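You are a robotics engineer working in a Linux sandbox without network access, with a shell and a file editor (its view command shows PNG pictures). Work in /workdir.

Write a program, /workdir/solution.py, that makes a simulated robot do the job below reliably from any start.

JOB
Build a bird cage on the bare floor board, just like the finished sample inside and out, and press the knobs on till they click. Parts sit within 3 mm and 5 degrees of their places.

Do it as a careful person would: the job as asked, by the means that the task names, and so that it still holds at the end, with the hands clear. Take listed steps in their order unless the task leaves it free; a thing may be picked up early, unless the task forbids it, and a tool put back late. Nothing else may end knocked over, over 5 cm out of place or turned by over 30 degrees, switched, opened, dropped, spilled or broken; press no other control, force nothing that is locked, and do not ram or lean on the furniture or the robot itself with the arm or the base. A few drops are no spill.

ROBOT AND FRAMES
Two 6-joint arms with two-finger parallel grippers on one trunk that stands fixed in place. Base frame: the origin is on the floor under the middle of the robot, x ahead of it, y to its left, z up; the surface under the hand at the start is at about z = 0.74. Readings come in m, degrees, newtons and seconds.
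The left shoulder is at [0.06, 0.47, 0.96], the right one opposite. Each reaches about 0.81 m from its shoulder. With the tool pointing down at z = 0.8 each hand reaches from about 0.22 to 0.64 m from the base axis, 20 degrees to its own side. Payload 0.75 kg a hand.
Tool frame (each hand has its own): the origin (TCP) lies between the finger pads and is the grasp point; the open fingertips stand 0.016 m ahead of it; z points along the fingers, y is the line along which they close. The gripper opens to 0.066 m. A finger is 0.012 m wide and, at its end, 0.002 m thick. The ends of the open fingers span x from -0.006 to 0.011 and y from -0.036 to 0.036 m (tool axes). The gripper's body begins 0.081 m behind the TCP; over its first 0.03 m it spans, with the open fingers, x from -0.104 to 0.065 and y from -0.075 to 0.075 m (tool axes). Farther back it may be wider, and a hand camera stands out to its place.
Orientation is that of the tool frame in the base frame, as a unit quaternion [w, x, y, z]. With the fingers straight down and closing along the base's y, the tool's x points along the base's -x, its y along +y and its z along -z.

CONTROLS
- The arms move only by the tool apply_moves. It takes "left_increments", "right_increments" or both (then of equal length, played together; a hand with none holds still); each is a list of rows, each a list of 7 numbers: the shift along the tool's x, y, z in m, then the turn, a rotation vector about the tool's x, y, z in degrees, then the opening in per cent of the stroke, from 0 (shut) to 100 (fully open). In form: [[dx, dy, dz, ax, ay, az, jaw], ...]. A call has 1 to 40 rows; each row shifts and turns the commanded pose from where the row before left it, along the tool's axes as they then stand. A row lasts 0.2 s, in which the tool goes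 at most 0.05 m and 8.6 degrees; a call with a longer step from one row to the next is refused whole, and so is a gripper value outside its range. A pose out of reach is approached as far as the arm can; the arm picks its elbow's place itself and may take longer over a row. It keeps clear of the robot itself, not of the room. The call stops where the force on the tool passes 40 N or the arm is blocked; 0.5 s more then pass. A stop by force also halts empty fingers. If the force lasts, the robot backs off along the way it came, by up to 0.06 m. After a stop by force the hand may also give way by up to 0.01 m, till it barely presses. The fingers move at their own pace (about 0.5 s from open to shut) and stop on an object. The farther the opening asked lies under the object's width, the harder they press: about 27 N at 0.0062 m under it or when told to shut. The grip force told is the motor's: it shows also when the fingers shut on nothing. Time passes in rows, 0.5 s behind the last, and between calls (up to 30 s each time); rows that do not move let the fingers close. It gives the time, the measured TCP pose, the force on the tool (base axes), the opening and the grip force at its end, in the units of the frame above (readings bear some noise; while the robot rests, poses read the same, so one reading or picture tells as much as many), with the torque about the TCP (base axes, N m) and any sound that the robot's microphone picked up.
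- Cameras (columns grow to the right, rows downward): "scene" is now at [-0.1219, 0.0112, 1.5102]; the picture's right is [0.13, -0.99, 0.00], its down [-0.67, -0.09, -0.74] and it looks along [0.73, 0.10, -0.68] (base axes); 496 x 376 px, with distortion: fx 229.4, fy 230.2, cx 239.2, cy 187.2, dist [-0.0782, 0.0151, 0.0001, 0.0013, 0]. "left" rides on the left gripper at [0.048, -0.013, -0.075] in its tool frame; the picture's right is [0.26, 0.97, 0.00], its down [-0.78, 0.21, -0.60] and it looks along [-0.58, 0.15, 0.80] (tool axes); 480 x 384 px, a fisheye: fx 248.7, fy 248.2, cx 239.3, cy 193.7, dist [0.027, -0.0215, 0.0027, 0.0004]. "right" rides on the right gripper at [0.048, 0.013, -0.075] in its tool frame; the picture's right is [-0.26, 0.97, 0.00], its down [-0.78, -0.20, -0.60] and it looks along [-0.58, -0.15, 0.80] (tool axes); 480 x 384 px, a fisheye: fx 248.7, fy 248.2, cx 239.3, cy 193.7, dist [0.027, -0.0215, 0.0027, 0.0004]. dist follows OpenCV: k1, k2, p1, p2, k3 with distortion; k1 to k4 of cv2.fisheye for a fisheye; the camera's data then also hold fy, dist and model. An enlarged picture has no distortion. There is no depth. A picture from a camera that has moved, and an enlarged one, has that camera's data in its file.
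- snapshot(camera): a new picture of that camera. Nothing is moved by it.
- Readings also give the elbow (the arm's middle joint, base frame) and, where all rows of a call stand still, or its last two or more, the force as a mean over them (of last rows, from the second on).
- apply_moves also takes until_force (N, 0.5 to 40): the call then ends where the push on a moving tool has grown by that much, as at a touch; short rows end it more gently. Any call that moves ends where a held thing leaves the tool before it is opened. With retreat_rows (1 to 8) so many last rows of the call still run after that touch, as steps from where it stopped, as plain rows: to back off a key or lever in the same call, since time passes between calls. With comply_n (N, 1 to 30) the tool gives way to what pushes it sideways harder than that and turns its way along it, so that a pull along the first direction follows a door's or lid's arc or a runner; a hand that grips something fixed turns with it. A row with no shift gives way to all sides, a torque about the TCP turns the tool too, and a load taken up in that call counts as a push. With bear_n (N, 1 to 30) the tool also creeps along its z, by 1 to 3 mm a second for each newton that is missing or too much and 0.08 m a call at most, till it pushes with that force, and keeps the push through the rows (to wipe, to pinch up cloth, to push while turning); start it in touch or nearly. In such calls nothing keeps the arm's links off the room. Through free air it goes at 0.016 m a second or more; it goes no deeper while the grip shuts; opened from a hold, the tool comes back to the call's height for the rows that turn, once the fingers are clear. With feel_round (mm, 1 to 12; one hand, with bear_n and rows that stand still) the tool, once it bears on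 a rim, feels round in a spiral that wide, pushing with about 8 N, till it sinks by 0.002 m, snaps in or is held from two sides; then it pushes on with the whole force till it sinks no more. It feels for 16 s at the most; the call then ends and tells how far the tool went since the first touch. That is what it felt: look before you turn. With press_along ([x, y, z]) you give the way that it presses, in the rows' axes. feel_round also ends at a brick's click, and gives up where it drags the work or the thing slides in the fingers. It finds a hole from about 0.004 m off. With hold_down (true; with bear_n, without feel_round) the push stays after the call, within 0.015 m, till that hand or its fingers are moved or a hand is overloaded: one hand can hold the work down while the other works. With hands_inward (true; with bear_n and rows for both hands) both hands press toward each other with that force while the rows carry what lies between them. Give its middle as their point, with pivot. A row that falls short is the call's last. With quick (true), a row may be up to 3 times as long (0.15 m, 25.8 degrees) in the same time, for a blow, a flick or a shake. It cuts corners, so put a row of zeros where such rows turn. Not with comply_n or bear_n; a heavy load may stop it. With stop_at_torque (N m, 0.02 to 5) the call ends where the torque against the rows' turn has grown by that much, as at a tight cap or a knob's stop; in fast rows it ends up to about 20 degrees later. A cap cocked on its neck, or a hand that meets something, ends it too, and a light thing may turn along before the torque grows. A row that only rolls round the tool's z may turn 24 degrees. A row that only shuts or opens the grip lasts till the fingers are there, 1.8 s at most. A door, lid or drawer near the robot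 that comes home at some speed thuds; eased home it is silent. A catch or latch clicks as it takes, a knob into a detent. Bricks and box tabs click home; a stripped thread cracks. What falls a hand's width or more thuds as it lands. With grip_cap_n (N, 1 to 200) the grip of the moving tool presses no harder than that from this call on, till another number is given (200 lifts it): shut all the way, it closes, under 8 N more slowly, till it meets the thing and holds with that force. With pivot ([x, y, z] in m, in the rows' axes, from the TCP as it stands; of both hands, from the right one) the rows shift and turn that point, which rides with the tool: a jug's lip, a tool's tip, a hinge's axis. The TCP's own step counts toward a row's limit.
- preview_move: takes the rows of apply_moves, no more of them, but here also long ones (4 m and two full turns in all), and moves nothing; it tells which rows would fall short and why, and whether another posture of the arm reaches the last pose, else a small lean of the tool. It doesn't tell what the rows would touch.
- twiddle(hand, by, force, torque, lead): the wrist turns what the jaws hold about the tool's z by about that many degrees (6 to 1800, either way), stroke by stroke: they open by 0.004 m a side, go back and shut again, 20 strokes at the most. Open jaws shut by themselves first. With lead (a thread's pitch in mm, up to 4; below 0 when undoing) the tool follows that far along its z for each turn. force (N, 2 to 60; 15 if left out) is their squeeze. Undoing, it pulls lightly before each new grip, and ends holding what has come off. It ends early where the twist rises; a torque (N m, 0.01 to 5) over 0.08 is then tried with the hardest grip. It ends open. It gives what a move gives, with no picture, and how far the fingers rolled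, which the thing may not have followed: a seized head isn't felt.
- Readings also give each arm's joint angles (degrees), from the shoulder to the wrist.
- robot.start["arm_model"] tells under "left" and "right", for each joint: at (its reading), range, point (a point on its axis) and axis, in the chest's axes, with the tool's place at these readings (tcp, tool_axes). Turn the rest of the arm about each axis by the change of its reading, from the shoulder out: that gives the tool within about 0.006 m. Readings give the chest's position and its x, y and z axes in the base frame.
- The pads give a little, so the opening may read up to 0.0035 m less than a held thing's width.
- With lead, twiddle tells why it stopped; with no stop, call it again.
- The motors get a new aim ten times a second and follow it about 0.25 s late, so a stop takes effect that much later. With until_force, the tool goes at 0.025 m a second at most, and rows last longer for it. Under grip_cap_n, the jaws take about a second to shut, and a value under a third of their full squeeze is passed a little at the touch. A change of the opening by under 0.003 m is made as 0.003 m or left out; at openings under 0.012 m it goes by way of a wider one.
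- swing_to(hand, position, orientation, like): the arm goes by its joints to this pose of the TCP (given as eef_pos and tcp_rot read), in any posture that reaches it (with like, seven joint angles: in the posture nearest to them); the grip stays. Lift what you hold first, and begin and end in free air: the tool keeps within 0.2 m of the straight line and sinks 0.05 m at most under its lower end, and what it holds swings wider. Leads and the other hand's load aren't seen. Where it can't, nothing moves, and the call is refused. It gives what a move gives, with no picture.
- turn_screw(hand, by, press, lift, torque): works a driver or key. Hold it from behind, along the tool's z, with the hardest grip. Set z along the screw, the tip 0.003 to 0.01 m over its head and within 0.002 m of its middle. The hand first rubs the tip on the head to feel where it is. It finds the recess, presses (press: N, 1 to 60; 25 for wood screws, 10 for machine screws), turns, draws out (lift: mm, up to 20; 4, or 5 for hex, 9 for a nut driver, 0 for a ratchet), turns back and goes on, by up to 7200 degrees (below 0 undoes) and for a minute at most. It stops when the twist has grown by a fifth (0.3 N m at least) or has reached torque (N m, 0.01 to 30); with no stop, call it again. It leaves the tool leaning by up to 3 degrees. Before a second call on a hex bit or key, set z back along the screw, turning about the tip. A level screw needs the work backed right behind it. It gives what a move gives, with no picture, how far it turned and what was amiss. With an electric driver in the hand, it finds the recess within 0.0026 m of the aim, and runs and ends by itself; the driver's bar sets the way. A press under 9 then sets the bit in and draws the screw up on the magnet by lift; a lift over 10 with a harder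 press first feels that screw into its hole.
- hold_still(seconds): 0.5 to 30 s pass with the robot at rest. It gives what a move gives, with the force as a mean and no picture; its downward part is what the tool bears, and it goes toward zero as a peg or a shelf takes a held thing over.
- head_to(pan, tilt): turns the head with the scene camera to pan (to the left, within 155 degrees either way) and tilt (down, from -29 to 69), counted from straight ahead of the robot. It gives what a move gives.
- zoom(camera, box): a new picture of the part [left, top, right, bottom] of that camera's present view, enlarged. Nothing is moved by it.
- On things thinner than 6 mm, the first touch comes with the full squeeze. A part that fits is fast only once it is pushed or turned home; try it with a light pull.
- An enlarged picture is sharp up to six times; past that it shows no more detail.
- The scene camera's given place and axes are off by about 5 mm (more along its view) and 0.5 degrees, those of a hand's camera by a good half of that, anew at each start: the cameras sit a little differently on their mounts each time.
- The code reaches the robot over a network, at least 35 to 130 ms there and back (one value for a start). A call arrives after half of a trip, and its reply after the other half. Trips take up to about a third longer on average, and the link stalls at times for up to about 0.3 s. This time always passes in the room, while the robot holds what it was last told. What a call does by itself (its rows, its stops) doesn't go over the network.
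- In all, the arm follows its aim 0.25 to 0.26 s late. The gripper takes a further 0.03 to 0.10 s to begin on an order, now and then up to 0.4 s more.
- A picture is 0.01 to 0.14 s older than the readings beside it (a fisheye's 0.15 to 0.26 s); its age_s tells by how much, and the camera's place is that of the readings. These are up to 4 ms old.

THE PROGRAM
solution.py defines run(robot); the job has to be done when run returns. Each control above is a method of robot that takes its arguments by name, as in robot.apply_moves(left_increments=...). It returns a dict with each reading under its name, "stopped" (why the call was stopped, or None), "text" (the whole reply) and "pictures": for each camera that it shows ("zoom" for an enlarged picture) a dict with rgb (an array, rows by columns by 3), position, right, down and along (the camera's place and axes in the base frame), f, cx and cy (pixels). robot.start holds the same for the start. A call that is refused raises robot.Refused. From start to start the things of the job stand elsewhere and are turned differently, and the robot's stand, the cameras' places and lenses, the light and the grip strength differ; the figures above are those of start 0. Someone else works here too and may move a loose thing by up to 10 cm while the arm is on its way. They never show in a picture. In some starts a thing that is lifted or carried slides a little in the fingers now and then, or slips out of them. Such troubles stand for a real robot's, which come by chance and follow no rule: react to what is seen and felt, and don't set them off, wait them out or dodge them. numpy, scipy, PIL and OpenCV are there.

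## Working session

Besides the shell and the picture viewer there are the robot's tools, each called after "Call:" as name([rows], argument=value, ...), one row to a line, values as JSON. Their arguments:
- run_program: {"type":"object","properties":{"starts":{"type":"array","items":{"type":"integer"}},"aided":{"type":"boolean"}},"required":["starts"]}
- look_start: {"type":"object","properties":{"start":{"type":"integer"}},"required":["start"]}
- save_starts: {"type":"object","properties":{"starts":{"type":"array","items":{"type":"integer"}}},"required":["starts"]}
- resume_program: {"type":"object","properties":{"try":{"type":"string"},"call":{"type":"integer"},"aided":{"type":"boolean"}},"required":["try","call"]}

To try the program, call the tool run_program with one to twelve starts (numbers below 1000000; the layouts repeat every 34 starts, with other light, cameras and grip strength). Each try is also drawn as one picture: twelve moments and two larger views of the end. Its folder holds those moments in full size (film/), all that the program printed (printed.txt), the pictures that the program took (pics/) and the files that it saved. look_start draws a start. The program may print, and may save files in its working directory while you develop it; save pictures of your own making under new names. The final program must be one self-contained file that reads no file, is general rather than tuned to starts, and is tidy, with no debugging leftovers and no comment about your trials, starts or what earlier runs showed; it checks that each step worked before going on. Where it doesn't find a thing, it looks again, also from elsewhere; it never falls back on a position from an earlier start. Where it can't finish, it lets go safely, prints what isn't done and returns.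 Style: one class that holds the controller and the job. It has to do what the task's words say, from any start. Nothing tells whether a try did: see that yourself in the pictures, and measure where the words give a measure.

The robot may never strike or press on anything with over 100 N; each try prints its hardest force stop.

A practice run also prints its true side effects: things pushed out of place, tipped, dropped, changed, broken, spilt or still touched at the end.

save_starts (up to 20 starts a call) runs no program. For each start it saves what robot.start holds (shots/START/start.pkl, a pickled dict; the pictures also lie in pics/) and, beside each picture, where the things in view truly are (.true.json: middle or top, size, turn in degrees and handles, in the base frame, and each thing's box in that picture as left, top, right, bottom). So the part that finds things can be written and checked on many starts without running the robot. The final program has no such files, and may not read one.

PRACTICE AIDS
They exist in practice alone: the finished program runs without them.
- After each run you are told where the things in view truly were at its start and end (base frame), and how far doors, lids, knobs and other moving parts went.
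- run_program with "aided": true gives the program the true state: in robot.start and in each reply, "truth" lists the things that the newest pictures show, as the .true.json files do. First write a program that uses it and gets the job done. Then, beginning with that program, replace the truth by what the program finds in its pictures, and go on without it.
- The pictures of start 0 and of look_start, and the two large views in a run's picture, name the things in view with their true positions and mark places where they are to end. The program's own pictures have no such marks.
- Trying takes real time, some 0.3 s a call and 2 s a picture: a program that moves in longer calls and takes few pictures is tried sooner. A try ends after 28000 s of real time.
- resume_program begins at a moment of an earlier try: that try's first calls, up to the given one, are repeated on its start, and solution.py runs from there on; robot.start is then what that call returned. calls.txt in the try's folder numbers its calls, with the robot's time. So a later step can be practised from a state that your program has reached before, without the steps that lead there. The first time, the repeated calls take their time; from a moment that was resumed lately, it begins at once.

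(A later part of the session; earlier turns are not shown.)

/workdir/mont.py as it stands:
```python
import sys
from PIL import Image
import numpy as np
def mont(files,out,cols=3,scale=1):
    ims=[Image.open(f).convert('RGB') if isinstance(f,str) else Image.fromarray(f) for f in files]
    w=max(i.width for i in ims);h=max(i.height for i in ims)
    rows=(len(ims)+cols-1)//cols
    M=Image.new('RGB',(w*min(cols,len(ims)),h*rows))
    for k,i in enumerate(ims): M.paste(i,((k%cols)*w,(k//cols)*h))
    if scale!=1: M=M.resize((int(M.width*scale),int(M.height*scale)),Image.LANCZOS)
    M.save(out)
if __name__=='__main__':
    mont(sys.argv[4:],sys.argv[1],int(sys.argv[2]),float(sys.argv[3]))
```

Call:
run_program(starts=[186,187,188,189,190,191,192,193,194,195])

```text
start 186: the program ran to its end; ended at 1606 s after 1005 calls; force stops 0; side effects: none; picture: runs/054_start186/film.png
truly, at the start (base frame, m): cage floor board middle [0.496, 0.026, 0.75], turned 55.0 degrees; cage post middle [0.336, -0.28, 0.84], turned -89.0 degrees; cage post middle [0.337, -0.33, 0.84], turned -89.0 degrees; cage post middle [0.338, -0.38, 0.84], turned -89.0 degrees; cage post middle [0.339, -0.43, 0.84], turned -89.0 degrees; short cage wall middle [0.445, 0.341, 0.822], turned -98.0 degrees; short cage wall middle [0.514, 0.332, 0.822], turned -98.0 degrees; cage door wall middle [0.583, 0.322, 0.822], turned -98.0 degrees; long cage wall middle [0.653, 0.312, 0.822], turned -98.0 degrees; bird perch middle [0.336, -0.23, 0.788], turned -89.0 degrees; seed cup middle [0.424, -0.25, 0.756], turned 101.0 degrees; cage roof middle [0.598, -0.333, 0.76], turned -62.0 degrees; corner knob middle [0.349, 0.215, 0.75], turned 114.0 degrees; corner knob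 middle [0.288, 0.144, 0.75], turned 88.0 degrees; corner knob middle [0.302, -0.141, 0.75], turned 64.0 degrees; corner knob middle [0.285, 0.075, 0.75], turned -127.0 degrees
truly, at the end (base frame, m): cage floor board middle [0.412, 0.032, 0.75], turned 75.0 degrees; cage post middle [0.364, 0.156, 0.84], turned 75.0 degrees; cage post middle [0.496, 0.122, 0.84], turned 76.0 degrees; cage post middle [0.31, -0.053, 0.84], turned 165.0 degrees; cage post middle [0.441, -0.087, 0.84], turned -15.0 degrees; short cage wall middle [0.376, -0.07, 0.834], turned 165.0 degrees; short cage wall middle [0.431, 0.139, 0.834], turned -14.0 degrees; cage door wall middle [0.469, 0.017, 0.834], turned -105.0 degrees; long cage wall middle [0.337, 0.051, 0.834], turned -105.0 degrees; bird perch middle [0.392, -0.009, 0.788], turned 76.0 degrees; seed cup middle [0.416, 0.085, 0.762], turned -23.0 degrees; cage roof middle [0.403, 0.035, 0.93], turned -104.0 degrees; corner knob middle [0.364, 0.156, 0.932], turned 131.0 degrees; corner knob middle [0.496, 0.122, 0.932], turned 101.0 degrees; corner knob middle [0.441, -0.087, 0.932], turned -89.0 degrees; corner knob middle [0.31, -0.053, 0.932], turned 156.0 degrees
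ch 1/postR:0.76/35 all 0.53 strain 3.3 moved [0. 0. 0.] [0. 0. 0.] 0.5s
   plug off -6.9 [-0.54  0.83  8.92] [-0.08 -0.77  0.11] tool [-0.17 -0.37 -0.17]
  [519@989] match scene+left+right ok knob 1:0.63/289 board:0.68/122 perch 1/postR:0.84/53 all 0.57 strain 4.7 moved [0.04 0.03 2.32] [ 0.04 -0.25 -0.02] 0.7s
   audit board 0.82 2961
   audit post rack 0.97 315
   audit wall rack 0.76 384
== @992 press knob 1
  [520@997] match scene+right ok knob 1:0.98/146 board:0.70/134 perch 1/postR:0.82/79 all 0.75 strain 2.1 moved [ 0.03 -0.03 -0.04] [-0.07  0.18 -0.01] 0.4s
  TEXT 1001 heard: snap
   press 22 [ 0.29  0.09 -0.7 ] [-5.2, -5.8, 12.2]
The cage is built.
END 15 clicked 4 fails 4 cpu 353

start 187: the program ran to its end; ended at 878 s after 638 calls; force stops 0; side effects: none; picture: runs/054_start187/film.png
truly, at the start (base frame, m): cage floor board middle [0.537, 0.082, 0.75], turned 176.0 degrees; cage post middle [0.4, -0.205, 0.84], turned -90.0 degrees; cage post middle [0.4, -0.255, 0.84], turned -90.0 degrees; cage post middle [0.4, -0.305, 0.84], turned -90.0 degrees; cage post middle [0.4, -0.355, 0.84], turned -90.0 degrees; short cage wall middle [0.428, 0.45, 0.822], turned -120.0 degrees; short cage wall middle [0.488, 0.415, 0.822], turned -120.0 degrees; cage door wall middle [0.549, 0.381, 0.822], turned -120.0 degrees; long cage wall middle [0.61, 0.346, 0.822], turned -120.0 degrees; bird perch middle [0.4, -0.155, 0.788], turned -90.0 degrees; seed cup middle [0.355, 0.019, 0.756], turned -82.0 degrees; cage roof middle [0.662, -0.323, 0.76], turned 85.0 degrees; corner knob middle [0.336, 0.363, 0.75], turned -28.0 degrees; corner knob middle [0.377, -0.069, 0.75], turned -154.0 degrees; corner knob middle [0.574, -0.055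, 0.75], turned 87.0 degrees; corner knob middle [0.329, -0.269, 0.75], turned -65.0 degrees
truly, at the end (base frame, m): cage floor board middle [0.413, 0.039, 0.75], turned 78.0 degrees; cage post middle [0.359, 0.16, 0.84], turned 78.0 degrees; cage post middle [0.448, -0.078, 0.84], turned -12.0 degrees; cage post middle [0.315, -0.051, 0.84], turned 170.0 degrees; cage post middle [0.493, 0.133, 0.84], turned 78.0 degrees; short cage wall middle [0.428, 0.45, 0.822], turned -120.0 degrees; short cage wall middle [0.426, 0.146, 0.834], turned 168.0 degrees; cage door wall middle [0.549, 0.381, 0.822], turned -120.0 degrees; long cage wall middle [0.363, 0.247, 0.753], turned 167.0 degrees; bird perch middle [0.395, -0.003, 0.788], turned -102.0 degrees; seed cup middle [0.414, 0.092, 0.762], turned -168.0 degrees; cage roof middle [0.662, -0.323, 0.76], turned 85.0 degrees; corner knob middle [0.336, 0.363, 0.75], turned -28.0 degrees; corner knob middle [0.502, -0.23, 0.75], turned -158.0 degrees; corner knob middle [0.574, -0.055, 0.75], turned 87.0 degrees; corner knob middle [0.329, -0.269, 0.75], turned -65.0 degrees
at [314.82 -44.27 840.49] 169 0.0s
  [309@637] best_of scene post 3/postR n=1 worth 26.02 at [448.11 -70.48 840.49] -11 0.0s
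  [310@638] best_of scene post 5/postR n=1 worth 0.00 at [489.95 141.47 840.53] 80 0.0s
  [311@638] best_of scene post 5/postR n=67 worth 53.71 at [489.49 141.37 841.08] 80 2.5s
   leans [ 0.5  -0.04  0.06  0.08 -0.39  0.02 -0.35  1.33]
the long wall 4 of the wall rack can't be brought to its place
Not done: a short wall isn't in its place; a door wall isn't in its place; a long wall isn't in its place; a roof isn't in its place; a knob isn't in its place; a knob isn't in its place; a knob isn't in its place; a knob isn't in its place
END 7 clicked 0 fails 18 cpu 222

start 188: the program ran to its end; ended at 1493 s after 935 calls; force stops 0; side effects: none; picture: runs/054_start188/film.png
truly, at the start (base frame, m): cage floor board middle [0.546, 0.041, 0.75], turned -138.0 degrees; cage post middle [0.398, -0.239, 0.84], turned -94.0 degrees; cage post middle [0.395, -0.289, 0.84], turned -94.0 degrees; cage post middle [0.392, -0.339, 0.84], turned -94.0 degrees; cage post middle [0.389, -0.389, 0.84], turned -94.0 degrees; short cage wall middle [0.361, 0.378, 0.822], turned -94.0 degrees; short cage wall middle [0.431, 0.373, 0.822], turned -94.0 degrees; cage door wall middle [0.501, 0.368, 0.822], turned -94.0 degrees; long cage wall middle [0.571, 0.364, 0.822], turned -94.0 degrees; bird perch middle [0.401, -0.189, 0.788], turned -94.0 degrees; seed cup middle [0.318, -0.277, 0.756], turned -75.0 degrees; cage roof middle [0.631, -0.315, 0.76], turned -179.0 degrees; corner knob middle [0.491, 0.234, 0.75], turned -178.0 degrees; corner knob middle [0.357, -0.008, 0.75], turned 135.0 degrees; corner knob middle [0.337, 0.188, 0.75], turned 80.0 degrees; corner knob middle [0.432, 0.258, 0.75], turned 87.0 degrees
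truly, at the end (base frame, m): cage floor board middle [0.377, -0.016, 0.75], turned -90.0 degrees; cage post middle [0.319, 0.093, 0.84], turned 90.0 degrees; cage post middle [0.453, -0.125, 0.84], turned -90.0 degrees; cage post middle [0.317, -0.123, 0.841], turned -90.0 degrees; cage post middle [0.455, 0.091, 0.84], turned 88.0 degrees; short cage wall middle [0.385, -0.124, 0.834], turned 179.0 degrees; short cage wall middle [0.387, 0.092, 0.834], turned -1.0 degrees; cage door wall middle [0.318, -0.015, 0.834], turned -90.0 degrees; long cage wall middle [0.454, -0.017, 0.834], turned -91.0 degrees; bird perch middle [0.387, 0.029, 0.788], turned -90.0 degrees; seed cup middle [0.386, -0.068, 0.762], turned 129.0 degrees; cage roof middle [0.386, -0.017, 0.931], turned -91.0 degrees; corner knob middle [0.317, -0.123, 0.932], turned -117.0 degrees; corner knob middle [0.453, -0.125, 0.932], turned -49.0 degrees; corner knob middle [0.319, 0.093, 0.932], turned -153.0 degrees; corner knob middle [0.455, 0.091, 0.932], turned 86.0 degrees
1/postR:0.34/55 all 0.65 strain 1.7 moved [-0.01 -0.01 -0.4 ] [0.13 0.62 0.08] 0.6s
   plug off -8.1 [-0.94  0.06  7.76] [-0.03  0.64  0.22] tool [-0.48  0.07 -1.15]
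  [463@919] match left+right ok knob 4:0.89/201 board:0.89/93 perch 1/postR:0.44/58 all 0.73 strain 3.8 moved [0.42 0.39 1.86] [ 0.08  0.18 -0.  ] 0.6s
   audit board 0.84 1571
   audit post rack 0.97 155
   audit wall rack 0.74 246
== @922 press knob 4
  [464@927] match scene+right ok knob 4:0.94/139 board:0.84/279 perch 1/postR:0.71/139 all 0.78 strain 2.4 moved [ 0.13 -0.34 -0.  ] [-0.19  0.06  0.02] 0.6s
  TEXT 931 heard: snap
   press 22 [2.04 1.28 0.55] [0.7, 0.5, 21.0]
The cage is built.
END 15 clicked 4 fails 4 cpu 322

start 189: the program ran to its end; ended at 1723 s after 1095 calls; force stops 0; side effects: none; picture: runs/054_start189/film.png
truly, at the start (base frame, m): cage floor board middle [0.498, -0.045, 0.75], turned 177.0 degrees; cage post middle [0.316, -0.247, 0.84], turned -80.0 degrees; cage post middle [0.324, -0.296, 0.84], turned -80.0 degrees; cage post middle [0.333, -0.346, 0.84], turned -80.0 degrees; cage post middle [0.341, -0.395, 0.84], turned -80.0 degrees; short cage wall middle [0.356, 0.262, 0.822], turned -83.0 degrees; short cage wall middle [0.425, 0.271, 0.822], turned -83.0 degrees; cage door wall middle [0.495, 0.281, 0.822], turned -83.0 degrees; long cage wall middle [0.564, 0.29, 0.822], turned -83.0 degrees; bird perch middle [0.307, -0.198, 0.788], turned -80.0 degrees; seed cup middle [0.314, -0.055, 0.756], turned 138.0 degrees; cage roof middle [0.586, -0.395, 0.76], turned -11.0 degrees; corner knob middle [0.381, 0.101, 0.75], turned -159.0 degrees; corner knob middle [0.491, -0.201, 0.75], turned -127.0 degrees; corner knob middle [0.32, 0.125, 0.75], turned 80.0 degrees; corner knob middle [0.328, 0.063, 0.75], turned -73.0 degrees
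truly, at the end (base frame, m): cage floor board middle [0.384, 0.078, 0.75], turned 164.0 degrees; cage post middle [0.297, 0.164, 0.841], turned 74.0 degrees; cage post middle [0.505, 0.105, 0.84], turned 74.0 degrees; cage post middle [0.259, 0.033, 0.84], turned -16.0 degrees; cage post middle [0.467, -0.026, 0.84], turned -15.0 degrees; short cage wall middle [0.486, 0.04, 0.834], turned -106.0 degrees; short cage wall middle [0.278, 0.099, 0.834], turned -106.0 degrees; cage door wall middle [0.401, 0.134, 0.834], turned -16.0 degrees; long cage wall middle [0.363, 0.003, 0.834], turned -16.0 degrees; bird perch middle [0.425, 0.057, 0.788], turned 164.0 degrees; seed cup middle [0.332, 0.083, 0.762], turned 147.0 degrees; cage roof middle [0.382, 0.069, 0.931], turned -16.0 degrees; corner knob middle [0.505, 0.105, 0.932], turned 4.0 degrees; corner knob middle [0.467, -0.026, 0.932], turned -63.0 degrees; corner knob middle [0.297, 0.164, 0.932], turned 35.0 degrees; corner knob middle [0.259, 0.033, 0.932], turned -149.0 degrees
all 0.61 strain 3.0 moved [ 0.03  0.01 -0.04] [-0.06  0.03 -0.07] 0.5s
   plug off -7.8 [-0.64 -0.52  8.14] [-0.07  0.08 -0.37] tool [ 0.46 -0.41 -0.85]
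  [494@1077] match scene+left+right ok knob 4:0.71/262 board:0.83/56 perch 1/postR:0.73/119 all 0.58 strain 4.3 moved [ 0.26 -0.09  1.92] [ 0.09 -0.01  0.11] 0.5s
   audit board 0.77 2995
   audit post rack 0.99 335
   audit wall rack 0.78 575
== @1080 press knob 4
  [495@1085] match scene+right ok knob 4:0.87/119 board:0.85/71 perch 1/postR:0.70/119 all 0.70 strain 1.9 moved [-0.3   0.05  0.02] [-0.03  0.07 -0.05] 0.4s
  TEXT 1091 heard: snap
   press 22 [1.43 0.97 0.  ] [1.4, 0.9, 18.7]
The cage is built.
END 15 clicked 4 fails 6 cpu 363

start 190: the program ran to its end; ended at 1779 s after 1122 calls; force stops 0; side effects: cage right on the floor; cage back is still touched; cage back does not stay where it was left; picture: runs/054_start190/film.png
truly, at the start (base frame, m): cage floor board middle [0.485, -0.044, 0.75], turned -3.0 degrees; cage post middle [0.39, -0.247, 0.84], turned -97.0 degrees; cage post middle [0.384, -0.297, 0.84], turned -97.0 degrees; cage post middle [0.378, -0.347, 0.84], turned -97.0 degrees; cage post middle [0.372, -0.396, 0.84], turned -97.0 degrees; short cage wall middle [0.449, 0.355, 0.822], turned -102.0 degrees; short cage wall middle [0.518, 0.34, 0.822], turned -102.0 degrees; cage door wall middle [0.586, 0.325, 0.822], turned -102.0 degrees; long cage wall middle [0.654, 0.31, 0.822], turned -102.0 degrees; bird perch middle [0.396, -0.198, 0.788], turned -97.0 degrees; seed cup middle [0.445, 0.151, 0.756], turned 100.0 degrees; cage roof middle [0.576, -0.423, 0.76], turned 3.0 degrees; corner knob middle [0.373, 0.347, 0.75], turned 104.0 degrees; corner knob middle [0.516, 0.109, 0.75], turned 168.0 degrees; corner knob middle [0.517, 0.194, 0.75], turned -8.0 degrees; corner knob middle [0.323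, -0.015, 0.75], turned -164.0 degrees
truly, at the end (base frame, m): cage floor board middle [0.415, -0.013, 0.75], turned -180.0 degrees; cage post middle [0.524, -0.09, 0.84], turned 91.0 degrees; cage post middle [0.308, -0.091, 0.84], turned 180.0 degrees; cage post middle [0.307, 0.045, 0.84], turned 1.0 degrees; cage post middle [0.523, 0.047, 0.84], turned -89.0 degrees; short cage wall middle [0.308, -0.023, 0.834], turned -89.0 degrees; cage door wall middle [0.415, 0.046, 0.834], turned -180.0 degrees; long cage wall middle [0.746, -0.226, 0.804], turned 121.0 degrees; bird perch middle [0.461, -0.022, 0.788], turned 1.0 degrees; seed cup middle [0.363, -0.022, 0.762], turned 153.0 degrees; cage roof middle [0.576, -0.423, 0.76], turned 3.0 degrees; corner knob middle [0.393, 0.335, 0.75], turned 1.0 degrees; corner knob middle [0.361, 0.517, 0.75], turned 102.0 degrees; corner knob middle [0.517, 0.194, 0.75], turned -8.0 degrees; corner knob middle [0.368, 0.24, 0.75], turned 150.0 degrees; sample sign middle [0.84, -0.201, 0.771], turned -98.0 degrees
:0.70/297 all 0.50 strain 2.6 moved [0. 0. 0.] [0. 0. 0.] 0.7s
   corners [  7.6   -6.12 -11.88  -5.16   5.36   4.88] posts [ 0.08 -0.4  -0.04 -2.36]
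the short wall 2 of the wall rack doesn't go into its grooves
  TEXT 1111 right hand out of reach, approached as far as the arm can: row 26 (row 26: the arm can't take that pose from this posture; short by 0.005 m and 3.0 degrees)
the right arm doesn't get to its goal
the right arm doesn't get to its goal
Not done: a short wall isn't in its place; a long wall isn't in its place; a roof isn't in its place; a knob isn't in its place; a knob isn't in its place; a knob isn't in its place; a knob isn't in its place
END 8 clicked 0 fails 15 cpu 480

start 191: the program ran to its end; ended at 1490 s after 1003 calls; force stops 0; side effects: none; picture: runs/054_start191/film.png
truly, at the start (base frame, m): cage floor board middle [0.495, 0.043, 0.75], turned 162.0 degrees; cage post middle [0.329, -0.293, 0.84], turned -74.0 degrees; cage post middle [0.343, -0.341, 0.84], turned -74.0 degrees; cage post middle [0.356, -0.389, 0.84], turned -74.0 degrees; cage post middle [0.37, -0.437, 0.84], turned -74.0 degrees; short cage wall middle [0.378, 0.328, 0.822], turned -90.0 degrees; short cage wall middle [0.448, 0.328, 0.822], turned -90.0 degrees; cage door wall middle [0.518, 0.328, 0.822], turned -90.0 degrees; long cage wall middle [0.588, 0.328, 0.822], turned -90.0 degrees; bird perch middle [0.315, -0.245, 0.788], turned -74.0 degrees; seed cup middle [0.442, -0.145, 0.756], turned -105.0 degrees; cage roof middle [0.58, -0.386, 0.76], turned -129.0 degrees; corner knob middle [0.301, 0.005, 0.75], turned 134.0 degrees; corner knob middle [0.291, 0.104, 0.75], turned -175.0 degrees; corner knob middle [0.288, -0.044, 0.75], turned 30.0 degrees; corner knob middle [0.52, -0.136, 0.75], turned 107.0 degrees
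truly, at the end (base frame, m): cage floor board middle [0.396, 0.061, 0.75], turned 166.0 degrees; cage post middle [0.515, 0.092, 0.84], turned 76.0 degrees; cage post middle [0.305, 0.144, 0.84], turned 75.0 degrees; cage post middle [0.272, 0.011, 0.84], turned -14.0 degrees; cage post middle [0.482, -0.04, 0.84], turned 75.0 degrees; short cage wall middle [0.288, 0.078, 0.834], turned -104.0 degrees; short cage wall middle [0.498, 0.026, 0.834], turned 76.0 degrees; cage door wall middle [0.41, 0.118, 0.834], turned -14.0 degrees; long cage wall middle [0.377, -0.014, 0.834], turned -14.0 degrees; bird perch middle [0.437, 0.041, 0.788], turned 166.0 degrees; seed cup middle [0.342, 0.064, 0.762], turned -69.0 degrees; cage roof middle [0.393, 0.051, 0.93], turned -14.0 degrees; corner knob middle [0.272, 0.011, 0.932], turned 139.0 degrees; corner knob middle [0.515, 0.092, 0.932], turned 105.0 degrees; corner knob middle [0.305, 0.144, 0.932], turned 174.0 degrees; corner knob middle [0.482, -0.04, 0.932], turned -78.0 degrees
4 all 0.67 strain 2.2 moved [ 0.09 -0.2  -0.09] [-0.09  0.23 -0.06] 0.7s
   plug off -8.3 [-0.05 -0.22  7.63] [ 0.13 -0.25 -0.18] tool [ 0.23  0.13 -1.41]
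  [451@985] match scene+left+right ok knob 4:0.86/274 board:0.44/81 perch 1/postR:0.72/151 all 0.73 strain 4.5 moved [0.23 0.23 1.9 ] [ 0.06  0.11 -0.03] 0.7s
   audit board 0.79 2963
   audit post rack 0.98 278
   audit wall rack 0.77 473
== @988 press knob 4
  [452@993] match scene+right ok knob 4:0.98/137 board:0.53/80 perch 1/postR:0.67/135 all 0.72 strain 2.6 moved [ 0.08 -0.06  0.05] [-0.18  0.07  0.02] 0.4s
  TEXT 999 heard: snap
   press 22 [ 0.38  0.87 -0.07] [-0.9, -0.3, 18.9]
The cage is built.
END 15 clicked 4 fails 3 cpu 293

start 192: the program ran to its end; ended at 1415 s after 960 calls; force stops 0; side effects: none; picture: runs/054_start192/film.png
truly, at the start (base frame, m): cage floor board middle [0.576, 0.051, 0.75], turned -175.0 degrees; cage post middle [0.435, -0.207, 0.84], turned -95.0 degrees; cage post middle [0.431, -0.257, 0.84], turned -95.0 degrees; cage post middle [0.426, -0.307, 0.84], turned -95.0 degrees; cage post middle [0.422, -0.357, 0.84], turned -95.0 degrees; short cage wall middle [0.431, 0.355, 0.822], turned -96.0 degrees; short cage wall middle [0.501, 0.347, 0.822], turned -96.0 degrees; cage door wall middle [0.57, 0.34, 0.822], turned -96.0 degrees; long cage wall middle [0.64, 0.332, 0.822], turned -96.0 degrees; bird perch middle [0.439, -0.158, 0.788], turned -95.0 degrees; seed cup middle [0.378, -0.033, 0.756], turned -117.0 degrees; cage roof middle [0.655, -0.171, 0.76], turned 2.0 degrees; corner knob middle [0.471, 0.21, 0.75], turned 47.0 degrees; corner knob middle [0.38, 0.146, 0.75], turned 31.0 degrees; corner knob middle [0.591, 0.186, 0.75], turned -151.0 degrees; corner knob middle [0.355, -0.191, 0.75], turned 85.0 degrees
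truly, at the end (base frame, m): cage floor board middle [0.394, 0.028, 0.75], turned 91.0 degrees; cage post middle [0.315, 0.135, 0.84], turned 91.0 degrees; cage post middle [0.454, -0.079, 0.84], turned 0.0 degrees; cage post middle [0.318, -0.081, 0.84], turned -89.0 degrees; cage post middle [0.451, 0.136, 0.84], turned 91.0 degrees; short cage wall middle [0.386, -0.08, 0.834], turned 1.0 degrees; short cage wall middle [0.383, 0.135, 0.834], turned 1.0 degrees; cage door wall middle [0.453, 0.029, 0.834], turned -89.0 degrees; long cage wall middle [0.317, 0.026, 0.834], turned -89.0 degrees; bird perch middle [0.386, -0.017, 0.788], turned -89.0 degrees; seed cup middle [0.384, 0.079, 0.762], turned 173.0 degrees; cage roof middle [0.385, 0.028, 0.93], turned 91.0 degrees; corner knob middle [0.315, 0.135, 0.932], turned 80.0 degrees; corner knob middle [0.318, -0.081, 0.932], turned -152.0 degrees; corner knob middle [0.451, 0.136, 0.932], turned 85.0 degrees; corner knob middle [0.454, -0.079, 0.932], turned -57.0 degrees
0.68/25 all 0.69 strain 3.2 moved [-0.38  0.43 -0.56] [-1.3  -0.32 -0.01] 0.6s
   plug off -8.6 [-0.51 -0.3   7.08] [0.4  1.28 0.18] tool [ 0.31  0.29 -1.66]
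  [371@945] match scene+left+right ok knob 3:0.57/278 board:0.69/64 perch 1/postR:0.68/62 all 0.68 strain 2.6 moved [-0.4   0.04  0.52] [ 0.05 -0.04  0.  ] 0.6s
   audit board 0.83 3226
   audit post rack 0.91 367
   audit wall rack 0.78 438
== @948 press knob 3
  [372@953] match scene+right ok knob 3:0.57/145 board:0.59/143 perch 1/postR:0.78/87 all 0.77 strain 3.5 moved [ 0.61 -0.06  0.14] [-0.07 -0.1   0.12] 0.4s
  TEXT 956 heard: snap
   press 22 [0.49 0.55 1.17] [2.3, 2.0, 16.5]
The cage is built.
END 15 clicked 4 fails 5 cpu 271

start 193: the program ran to its end; ended at 1433 s after 975 calls; force stops 0; side effects: none; picture: runs/054_start193/film.png
truly, at the start (base frame, m): cage floor board middle [0.555, 0.064, 0.75], turned 87.0 degrees; cage post middle [0.383, -0.224, 0.84], turned -83.0 degrees; cage post middle [0.389, -0.274, 0.84], turned -83.0 degrees; cage post middle [0.396, -0.323, 0.84], turned -83.0 degrees; cage post middle [0.402, -0.373, 0.84], turned -83.0 degrees; short cage wall middle [0.423, 0.388, 0.822], turned -86.0 degrees; short cage wall middle [0.492, 0.393, 0.822], turned -86.0 degrees; cage door wall middle [0.562, 0.398, 0.822], turned -86.0 degrees; long cage wall middle [0.632, 0.404, 0.822], turned -86.0 degrees; bird perch middle [0.376, -0.175, 0.788], turned -83.0 degrees; seed cup middle [0.409, 0.028, 0.756], turned 42.0 degrees; cage roof middle [0.605, -0.247, 0.76], turned -25.0 degrees; corner knob middle [0.381, 0.213, 0.75], turned -174.0 degrees; corner knob middle [0.384, 0.147, 0.75], turned -134.0 degrees; corner knob middle [0.32, 0.184, 0.75], turned 89.0 degrees; corner knob middle [0.361, 0.091, 0.75], turned 87.0 degrees
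truly, at the end (base frame, m): cage floor board middle [0.404, 0.044, 0.75], turned 75.0 degrees; cage post middle [0.357, 0.168, 0.84], turned 75.0 degrees; cage post middle [0.489, 0.134, 0.84], turned 75.0 degrees; cage post middle [0.302, -0.041, 0.84], turned 165.0 degrees; cage post middle [0.434, -0.075, 0.841], turned -15.0 degrees; short cage wall middle [0.368, -0.058, 0.834], turned -15.0 degrees; short cage wall middle [0.423, 0.151, 0.834], turned -15.0 degrees; cage door wall middle [0.462, 0.03, 0.834], turned -105.0 degrees; long cage wall middle [0.33, 0.064, 0.834], turned -105.0 degrees; bird perch middle [0.384, 0.003, 0.788], turned -105.0 degrees; seed cup middle [0.409, 0.096, 0.762], turned 101.0 degrees; cage roof middle [0.396, 0.046, 0.931], turned 76.0 degrees; corner knob middle [0.434, -0.075, 0.932], turned 134.0 degrees; corner knob middle [0.302, -0.041, 0.932], turned 170.0 degrees; corner knob middle [0.357, 0.168, 0.932], turned 50.0 degrees; corner knob middle [0.489, 0.134, 0.932], turned 82.0 degrees
] 1.00@[440 -70 931] 0.2s
  [g@958] knob 3 scene  0.1s
  [g@961] knob 3 right+scene 0.98@[440 -68 933] 0.97@[438 -69 936] 0.64@[423 -66 933] 0.5s
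  [g@961] knob 3 scene+right 0.98@[440 -69 933] 0.96@[444 -68 929] 0.61@[432 -68 934] 0.4s
  [388@963] best_of scene+right knob 3 n=113 worth 78.76 at [440.29 -69.15 933.19] -31 8.6s
== @963 [388] fallen knob 3 [439.05 -69.59 931.5 ] up [-0. -0.  1.]
== @963 press knob 3
  [389@967] match scene+right ok knob 3:0.96/151 board:0.68/121 perch 1/postR:0.71/179 all 0.75 strain 4.0 moved [0.95 0.42 1.67] [-0.38  0.53  0.27] 0.3s
  TEXT 971 heard: snap
   press 22 [ 0.45 -0.09  0.4 ] [-1.4, -1.6, 18.4]
The cage is built.
END 15 clicked 4 fails 3 cpu 263

start 194: the program ran to its end; ended at 1799 s after 1103 calls; force stops 0; side effects: none; picture: runs/054_start194/film.png
truly, at the start (base frame, m): cage floor board middle [0.501, -0.005, 0.75], turned 179.0 degrees; cage post middle [0.345, -0.202, 0.84], turned -90.0 degrees; cage post middle [0.345, -0.252, 0.84], turned -90.0 degrees; cage post middle [0.345, -0.302, 0.84], turned -90.0 degrees; cage post middle [0.345, -0.352, 0.84], turned -90.0 degrees; short cage wall middle [0.417, 0.343, 0.822], turned -77.0 degrees; short cage wall middle [0.485, 0.359, 0.822], turned -77.0 degrees; cage door wall middle [0.554, 0.375, 0.822], turned -77.0 degrees; long cage wall middle [0.622, 0.39, 0.822], turned -77.0 degrees; bird perch middle [0.345, -0.152, 0.788], turned -90.0 degrees; seed cup middle [0.329, 0.053, 0.756], turned -162.0 degrees; cage roof middle [0.594, -0.416, 0.76], turned -78.0 degrees; corner knob middle [0.46, 0.15, 0.75], turned 121.0 degrees; corner knob middle [0.582, 0.204, 0.75], turned -133.0 degrees; corner knob middle [0.348, 0.188, 0.75], turned 119.0 degrees; corner knob middle [0.519, -0.15, 0.75], turned 61.0 degrees
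truly, at the end (base frame, m): cage floor board middle [0.42, 0.063, 0.75], turned 180.0 degrees; cage post middle [0.528, 0.122, 0.84], turned -90.0 degrees; cage post middle [0.528, -0.014, 0.84], turned 89.0 degrees; cage post middle [0.312, -0.014, 0.84], turned -90.0 degrees; cage post middle [0.312, 0.123, 0.84], turned -90.0 degrees; short cage wall middle [0.528, 0.054, 0.834], turned 90.0 degrees; short cage wall middle [0.312, 0.055, 0.834], turned -90.0 degrees; cage door wall middle [0.42, 0.123, 0.834], turned 180.0 degrees; long cage wall middle [0.419, -0.014, 0.834], turned 0.0 degrees; bird perch middle [0.465, 0.054, 0.788], turned -180.0 degrees; seed cup middle [0.367, 0.054, 0.762], turned -88.0 degrees; cage roof middle [0.42, 0.054, 0.931], turned 0.0 degrees; corner knob middle [0.528, -0.014, 0.932], turned 140.0 degrees; corner knob middle [0.312, 0.123, 0.932], turned -154.0 degrees; corner knob middle [0.528, 0.123, 0.932], turned 48.0 degrees; corner knob middle [0.312, -0.014, 0.932], turned -121.0 degrees
20 all 0.66 strain 2.7 moved [ 0.06 -0.15  0.08] [-0.27 -0.43  0.01] 0.5s
   plug off -7.4 [-1.59  0.66  8.53] [ 0.06 -0.44 -0.1 ] tool [-0.48  1.81 -0.52]
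  [678@1086] match scene+left+right ok knob 3:0.95/268 board:0.00/0 perch 1/postR:0.79/87 all 0.76 strain 4.8 moved [-0.14  0.13  1.82] [ 0.06  0.26 -0.17] 0.5s
   audit board 0.83 2257
   audit post rack 0.92 372
   audit wall rack 0.81 761
== @1089 press knob 3
  [679@1094] match scene+right ok knob 3:0.86/123 board:0.40/2 perch 1/postR:0.00/0 all 0.72 strain 2.7 moved [0.11 0.23 0.03] [-0.13  0.05  0.32] 0.3s
  TEXT 1099 heard: snap
   press 22 [-0.98 -1.7   0.44] [-1.2, -2.3, 18.6]
The cage is built.
END 15 clicked 4 fails 5 cpu 428

start 195: the program ran to its end; ended at 1600 s after 1074 calls; force stops 0; side effects: none; picture: runs/054_start195/film.png
truly, at the start (base frame, m): cage floor board middle [0.63, 0.111, 0.75], turned -94.0 degrees; cage post middle [0.47, -0.112, 0.84], turned -90.0 degrees; cage post middle [0.469, -0.162, 0.84], turned -90.0 degrees; cage post middle [0.469, -0.212, 0.84], turned -90.0 degrees; cage post middle [0.469, -0.262, 0.84], turned -90.0 degrees; short cage wall middle [0.486, 0.366, 0.822], turned -63.0 degrees; short cage wall middle [0.548, 0.398, 0.822], turned -63.0 degrees; cage door wall middle [0.61, 0.43, 0.822], turned -63.0 degrees; long cage wall middle [0.672, 0.462, 0.822], turned -63.0 degrees; bird perch middle [0.47, -0.062, 0.788], turned -90.0 degrees; seed cup middle [0.419, 0.042, 0.756], turned 80.0 degrees; cage roof middle [0.685, -0.259, 0.76], turned 95.0 degrees; corner knob middle [0.46, 0.181, 0.75], turned -170.0 degrees; corner knob middle [0.478, 0.126, 0.75], turned 159.0 degrees; corner knob middle [0.366, 0.298, 0.75], turned -26.0 degrees; corner knob middle [0.385, -0.165, 0.75], turned 24.0 degrees
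truly, at the end (base frame, m): cage floor board middle [0.418, 0.12, 0.75], turned -90.0 degrees; cage post middle [0.495, 0.228, 0.84], turned 0.0 degrees; cage post middle [0.359, 0.012, 0.84], turned 0.0 degrees; cage post middle [0.495, 0.012, 0.84], turned -90.0 degrees; cage post middle [0.359, 0.228, 0.84], turned -90.0 degrees; short cage wall middle [0.426, 0.012, 0.834], turned 180.0 degrees; short cage wall middle [0.427, 0.228, 0.834], turned 0.0 degrees; cage door wall middle [0.359, 0.12, 0.834], turned -90.0 degrees; long cage wall middle [0.495, 0.12, 0.834], turned -90.0 degrees; bird perch middle [0.427, 0.165, 0.788], turned -90.0 degrees; seed cup middle [0.427, 0.068, 0.762], turned 72.0 degrees; cage roof middle [0.427, 0.12, 0.931], turned 90.0 degrees; corner knob middle [0.359, 0.012, 0.932], turned 159.0 degrees; corner knob middle [0.495, 0.228, 0.932], turned 88.0 degrees; corner knob middle [0.359, 0.228, 0.932], turned 85.0 degrees; corner knob middle [0.495, 0.012, 0.932], turned -87.0 degrees
6/26 all 0.69 strain 1.9 moved [-0.2  -0.01  0.05] [-0.33 -0.06 -0.04] 0.7s
   plug off -6.5 [-0.85  0.58  9.38] [ 0.42 -0.17  0.04] tool [0.38 0.13 0.36]
  [457@1058] match scene+left+right ok knob 1:0.91/275 board:0.85/78 perch 1/postR:0.42/35 all 0.70 strain 4.7 moved [-0.07 -0.6   2.31] [ 0.02 -0.24 -0.08] 0.8s
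   audit board 0.83 2888
   audit post rack 0.99 406
   audit wall rack 0.92 339
== @1061 press knob 1
  [458@1066] match scene+left ok knob 1:0.97/125 board:0.60/127 perch 1/postR:0.60/69 all 0.74 strain 4.4 moved [0.16 0.2  0.06] [-0.09  0.    0.08] 0.3s
  TEXT 1070 heard: snap
   press 22 [ 1.15 -1.28 -1.41] [0.7, 0.2, 19.8]
The cage is built.
END 15 clicked 4 fails 3 cpu 311
```

```bash
cd /workdir; for s in 186 188 189 191 192 193 194 195; do echo "## $s $(grep 'DROP \|fallen.*wall\|pass.*wall\|^the\|^no \|^there' runs/054_start$s/printed.txt | sed 's/ of the wall rack//; s/\/wallR//; s/ to \[.*//; s/ at \[.*//; s/\[[0-9]*\] //; s/== //; s/t=[0-9]* //; s/\[[^]]*\] up//' | tr '\n' '|' | cut -c1-520)"; done; for s in 187 190; do echo "#### $s"; grep "^==\|^the\|^no \|^there\|^END" runs/054_start$s/printed.txt | sed 's/ of the wall rack//; s/\/wallR//' | awk '/DROP/{f=1} f' | cut -c1-120 | uniq -c | head -42; done
```

```text
## 186 the fingers don't get round the short wall 1|the short wall 1 isn't where it was|@417 fallen short wall 1  [-0.01  0.01  1.  ]|DROP short wall 1|@443 fallen short wall 1  [-0.19 -0.97  0.14]|@449 pass short wall 1 left cost 9.7 tilt 8|DROP long wall 4|@679 fallen long wall 4  [-0.    0.97  0.23]|@685 pass long wall 4 left cost 11.1 tilt 19|
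## 188 DROP long wall 4|@487 fallen long wall 4  [ 0.1  1.  -0. ]|@493 pass long wall 4 left cost 10.1 tilt 5|the long wall 4 has slid in the fingers|@599 pass short wall 1 left cost 2.9 tilt 10|DROP short wall 1|@619 fallen short wall 1  [-0.  0.  1.]|@625 pass short wall 1 left cost 2.9 tilt 30|the knob 4 has moved|
## 189 the knob 3 has moved|DROP door wall 3|@411 fallen door wall 3  [ 0.   -0.52  0.86]|@417 pass door wall 3 left cost 16.6 tilt 15|@446 pass door wall 3 right cost 3.1 tilt 9|DROP short wall 1|@558 fallen short wall 1 not found|the long wall 4 isn't where it was|@687 fallen short wall 1 not found|@690 fallen long wall 4  [ 0. -0.  1.]|the long wall 4 has moved|@794 fallen short wall 1  [-0.  0.  1.]|no short wall was at hand|
## 191 DROP long wall 4|@515 fallen long wall 4  [ 0. -0.  1.]|DROP short wall 2|@613 fallen short wall 2  [0.17 0.99 0.01]|@623 pass short wall 2 left cost 11.2 tilt 14|the short wall 2 doesn't go into its grooves|
## 192 DROP door wall 3|@406 fallen door wall 3  [-0.   -0.17 -0.99]|@412 pass door wall 3 right cost 12.9 tilt 70|the door wall 3 has slipped out of the fingers|@432 fallen door wall 3  [0.   0.99 0.16]|@438 pass door wall 3 left cost 14.2 tilt 41|the long wall 4 isn't where it was|@547 fallen long wall 4  [ 0. -0.  1.]|DROP long wall 4|@661 fallen long wall 4  [ 0. -0.  1.]|the knob 1 has moved|
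## 193 DROP short wall 1|@450 fallen short wall 1  [ 0.09 -0.99  0.14]|@456 pass short wall 1 left cost 9.6 tilt 10|DROP door wall 3|@633 fallen door wall 3  [ 0.05 -1.    0.01]|@639 pass door wall 3 left cost 10.4 tilt 8|the knob 3 isn't where it was|
## 194 the cup has moved|DROP short wall 2|@391 fallen short wall 2  [-0.01  0.    1.  ]|DROP door wall 3|@500 fallen door wall 3  [-0.   -0.49  0.87]|@506 pass door wall 3 left cost 14.9 tilt 46|the fingers missed the door wall 3|@525 pass door wall 3 left cost 15.7 tilt 30|@555 pass door wall 3 right cost 4.1 tilt 11|the long wall 4 isn't where it was|@815 fallen long wall 4  [0.   0.08 1.  ]|
## 195 DROP short wall 1|@393 fallen short wall 1  [0.04 0.95 0.3 ]|@497 pass short wall 1 left cost 10.7 tilt 22|the short wall 1 isn't where it was|@509 fallen short wall 1  [0.08 0.98 0.19]|@520 pass short wall 1 left cost 11.0 tilt 19|DROP short wall 2|@651 fallen short wall 2  [ 0. -0.  1.]|
#### 187
      1 == DROP short wall 2 at [ 481.04  405.86 1043.79]
      1 == @337 [174] fallen short wall 2 [482.73 405.59 844.53] up [-0. -0.  1.]
      1 == @343 t=576 fit short wall 2 left cost 0.4 tilt 0 to [423.73 154.92 760.  ]
      1 == @418 t=652 fit long wall 4 left cost 0.3 tilt 20 to [335.9   62.24 760.  ]
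      1 == DROP long wall 4 at [ 418.09  232.86 1074.85]
      1 the left arm can't move straight there
      1 == @437 [204] fallen long wall 4 [359.52 255.34 753.77] up [-0.   -0.99  0.15]
      1 the long wall 4 can't be brought to its place
      1 == @450 [211] fallen long wall 4 [358.92 254.86 754.68] up [0.   0.99 0.15]
      1 the long wall 4 can't be brought to its place
      1 == @463 [218] fallen long wall 4 [359.59 255.38 753.45] up [-0.   -0.99  0.14]
      1 the long wall 4 can't be brought to its place
      1 == @476 [225] fallen long wall 4 [359.24 255.22 753.86] up [0.   0.99 0.15]
      1 the long wall 4 can't be brought to its place
      1 == @489 [232] fallen long wall 4 [359.06 254.78 754.45] up [-0.   -0.99  0.15]
      1 the long wall 4 can't be brought to its place
      1 == @502 [239] fallen long wall 4 [359.22 254.84 754.19] up [0.   0.99 0.15]
      1 the long wall 4 can't be brought to its place
      1 == @515 [245] fallen long wall 4 [359.45 255.   753.92] up [0.   0.99 0.15]
      1 the long wall 4 can't be brought to its place
      1 == @528 [252] fallen long wall 4 [359.45 255.06 753.61] up [0.   0.99 0.15]
      1 the long wall 4 can't be brought to its place
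      1 == @541 [258] fallen long wall 4 [359.12 254.86 753.98] up [0.   0.99 0.15]
      1 the long wall 4 can't be brought to its place
      1 == @554 [265] fallen long wall 4 [359.18 255.05 753.77] up [0.   0.99 0.14]
      1 the long wall 4 can't be brought to its place
      1 == @567 [271] fallen long wall 4 [359.25 254.93 753.95] up [-0.   -0.99  0.14]
      1 the long wall 4 can't be brought to its place
      1 == @580 [277] fallen long wall 4 [358.8  254.86 754.32] up [-0.   -0.99  0.15]
      1 the long wall 4 can't be brought to its place
      1 == @593 [284] fallen long wall 4 [358.93 255.01 753.98] up [-0.   -0.99  0.14]
      1 the long wall 4 can't be brought to its place
      1 == @606 [291] fallen long wall 4 [359.15 255.18 753.85] up [0.   0.99 0.15]
      1 the long wall 4 can't be brought to its place
      1 == @619 [298] fallen long wall 4 [359.36 255.21 753.47] up [-0.   -0.99  0.15]
      1 the long wall 4 can't be brought to its place
      1 == @632 [305] fallen long wall 4 [359.12 254.86 754.06] up [0.   0.99 0.15]
      1 the long wall 4 can't be brought to its place
      1 END 7 clicked 0 fails 18 cpu 222
#### 190
      1 == DROP short wall 2 at [438.43 159.91 964.5 ]
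      1 == @405 [164] fallen short wall 2 [516.45 341.07 743.46] up [-0.03 -1.    0.06]
      1 the short wall 2 can't be brought to its place
      1 == @424 [172] fallen short wall 2 not found
      1 == @430 t=742 fit short wall 1 left cost 0.4 tilt 20 to [308.63 -24.17 760.  ]
      1 == @542 t=842 fit door wall 3 left cost 0.5 tilt 30 to [416.42  44.53 760.  ]
      1 the door wall 3 isn't where it was
      1 == @560 [209] fallen short wall 2 not found
      1 == @563 [210] fallen door wall 3 [586.73 324.3  822.5 ] up [-0. -0.  1.]
      1 == @569 t=882 fit door wall 3 left cost 1.2 tilt 30 to [416.34  44.5  760.  ]
      1 == @632 t=961 pull wallR left cost 0.0 tilt 15 width 16 to [532.99 316.32] -88
      1 the fingers don't get round the wall rack
      1 == @649 t=985 pull wallR left cost 0.0 tilt 15 width 16 to [533.28 328.68] -90
      1 the fingers don't get round the wall rack
      1 == @666 t=1008 pull wallR left cost 0.3 tilt 0 width 16 to [531.11 338.56] -84
      1 == @689 t=1038 pass long wall 4 left cost 3.2 tilt 40 to [ 518.65   70.5  1008.26]
      1 == DROP long wall 4 at [635.13 325.01 878.68]
      1 == @712 [271] fallen short wall 2 [675.62 672.11 812.01] up [-0.99 -0.01  0.14]
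      1 == @715 [272] fallen long wall 4 [704.67 341.06 759.93] up [0.   0.97 0.24]
      1 == @721 t=1091 fit short wall 2 left cost 1.8 tilt 22 to [524.59 -22.73 760.  ]
      1 the short wall 2 isn't where it was
      1 == @736 [280] fallen short wall 2 [526.94 381.44 746.39] up [-0.26 -0.96  0.01]
      1 == @742 t=1118 pass short wall 2 left cost 10.6 tilt 15 to [ 305.69  -61.67 1042.16]
      1 the short wall 2 isn't where it was
      1 == @757 [288] fallen short wall 2 [503.44 365.6  771.78] up [-0.3   0.95  0.04]
      1 == @763 t=1146 pass short wall 2 left cost 10.6 tilt 7 to [460.01  63.52 973.33]
      1 the short wall 2 has moved
      1 the short wall 2 has slipped out of the fingers
      1 == @802 [306] fallen short wall 2 [514.67 334.19 734.32] up [-0.18 -0.98  0.  ]
      1 the short wall 2 can't be brought to its place
      1 == @815 [312] fallen short wall 2 [725.4  691.38 788.84] up [0.99 0.   0.14]
      1 == @821 t=1232 pass short wall 2 left cost 13.9 tilt 47 to [ 482.34  119.99 1013.69]
      1 the short wall 2 isn't where it was
      1 == @836 [320] fallen short wall 2 not found
      1 == @842 t=1262 pass long wall 4 left cost 11.5 tilt 19 to [ 360.25 -120.94 1020.36]
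      1 the long wall 4 has slipped out of the fingers
      1 == @865 [328] fallen short wall 2 [661.87 241.45 759.2 ] up [ 0.26 -0.97  0.02]
      1 == @874 [331] fallen long wall 4 not found
      1 == @880 t=1320 pass short wall 2 left cost 11.5 tilt 9 to [ 484.69  -27.59 1123.46]
      1 == @911 t=1384 fit short wall 2 right cost 0.4 tilt 9 to [524.61 -22.78 760.  ]
      1 the short wall 2 doesn't go into its grooves
      2 the right arm doesn't get to its goal
```

```bash
cd /workdir && sed -n 1,40p dev.py; ls runs/054_start187/ck4* runs/054_start187/fail4*; python3 mont.py m.png 2 0.5 runs/054_start187/v204.jpg runs/054_start190/v164.jpg runs/054_start190/v271.jpg runs/054_start190/v280.jpg runs/054_start190/v172.jpg runs/054_start190/v306.jpg
```

```text
import pickle,sys,time,glob,json
exec(''.join(open(f).read() for f in sorted(glob.glob('/workdir/src/[a-h]_*.py'))+['/workdir/src/z_dev.py']))
from lay import layout
from mont import mont
_src=open('/workdir/dev_old.py').read()
exec(_src[_src.index('def cam_T'):_src.index('def draw(')]);exec(_src[_src.index('def pics('):])
class Refused(Exception): pass
def offline(s,cls=None):
    return (cls or CageBuilder)(SimpleNamespace(start=pickle.load(open(f'/workdir/shots/{s}/start.pkl','rb')),Refused=Refused))
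def load(path,cls=None):
    d=(cls or CageBuilder).__new__(cls or CageBuilder);d.__dict__.update(pickle.load(open(path,'rb')))
    for t in d.scenery(): t.shape=SHAPES.get(t.kind)
    [d.__dict__.setdefault(k, v) for k, v in dict(stale=False, fallen=[], pulls=0, setbacks=0).items()]
    upgrade(d);return d
def draw_boxes(im,view,things,scale,col=(255,255,0)):
    for T,h in zip(*boxes_of(things)):
        C=np.array(list(itertools.product(*zip(-h,h))))
        for i in range(8):
            for j in(1,2,4):
                if not i&j:
                    X=apply(T,np.linspace(C[i],C[i|j],8));k=in_picture(view,X,-200)
                    if k.all(): cv2.polylines(im,[(((pixels(view,X)+.5)*scale-.5)*16).astype(np.int32)],False,col,1,cv2.LINE_AA,4)
    return im
def saved(run,k):
    "k-th picture from the end of a run, as lens"
    f=sorted(glob.glob(f'/workdir/runs/{run}/pics/*.png'))[k] if isinstance(k,int) else glob.glob(f'/workdir/runs/{run}/pics/{k}*.png')[0]
    l=json.load(open(f[:-3]+'json'));l['rgb']=cv2.imread(f)[...,::-1].copy();return l
def topview(d,extra=(),size=420,text=''):
    im=np.full((size*7//13,size,3),255,np.uint8);k=size/1.3
    P=lambda X:np.c_[(0.65-X[:,1])*k,(0.9-X[:,0])*k].astype(np.int32)
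    for t,T,c in [(t,world(t),(0,0,200) if t.kind=='knob' else (0,0,0)) for t in d.things]+[(t,T,(0,160,0)) for t,T in extra]:
        for M,h in zip(t.shape.middles,t.shape.halves): cv2.polylines(im,[cv2.convexHull(P(apply(T@M,CUBE*h)))],True,c,1)
        if t.kind=='board': cv2.circle(im,tuple(map(int,P(apply(T,[(0.052,0,0)]))[0])),6,c,1)
    cv2.polylines(im,[P(np.array([(d.edge(y),y,0) for y in(-.65,.65)]))],False,(200,0,0),1)
    cv2.putText(im,text,(3,12),0,.45,(0,0,0))
    return im
DROPS=[]
def pic_of(run,n):
    "lens of the picture taken by call n"
    calls=[l.split() for l in open(f'/workdir/runs/{run}/calls.txt')]
runs/054_start187/ck408.pkl
runs/054_start187/ck430.pkl
runs/054_start187/ck443.pkl
runs/054_start187/ck456.pkl
runs/054_start187/ck469.pkl
runs/054_start187/ck482.pkl
runs/054_start187/ck495.pkl
runs/054_start187/fail428.pkl
runs/054_start187/fail443.pkl
runs/054_start187/fail456.pkl
runs/054_start187/fail469.pkl
runs/054_start187/fail482.pkl
runs/054_start187/fail495.pkl
```

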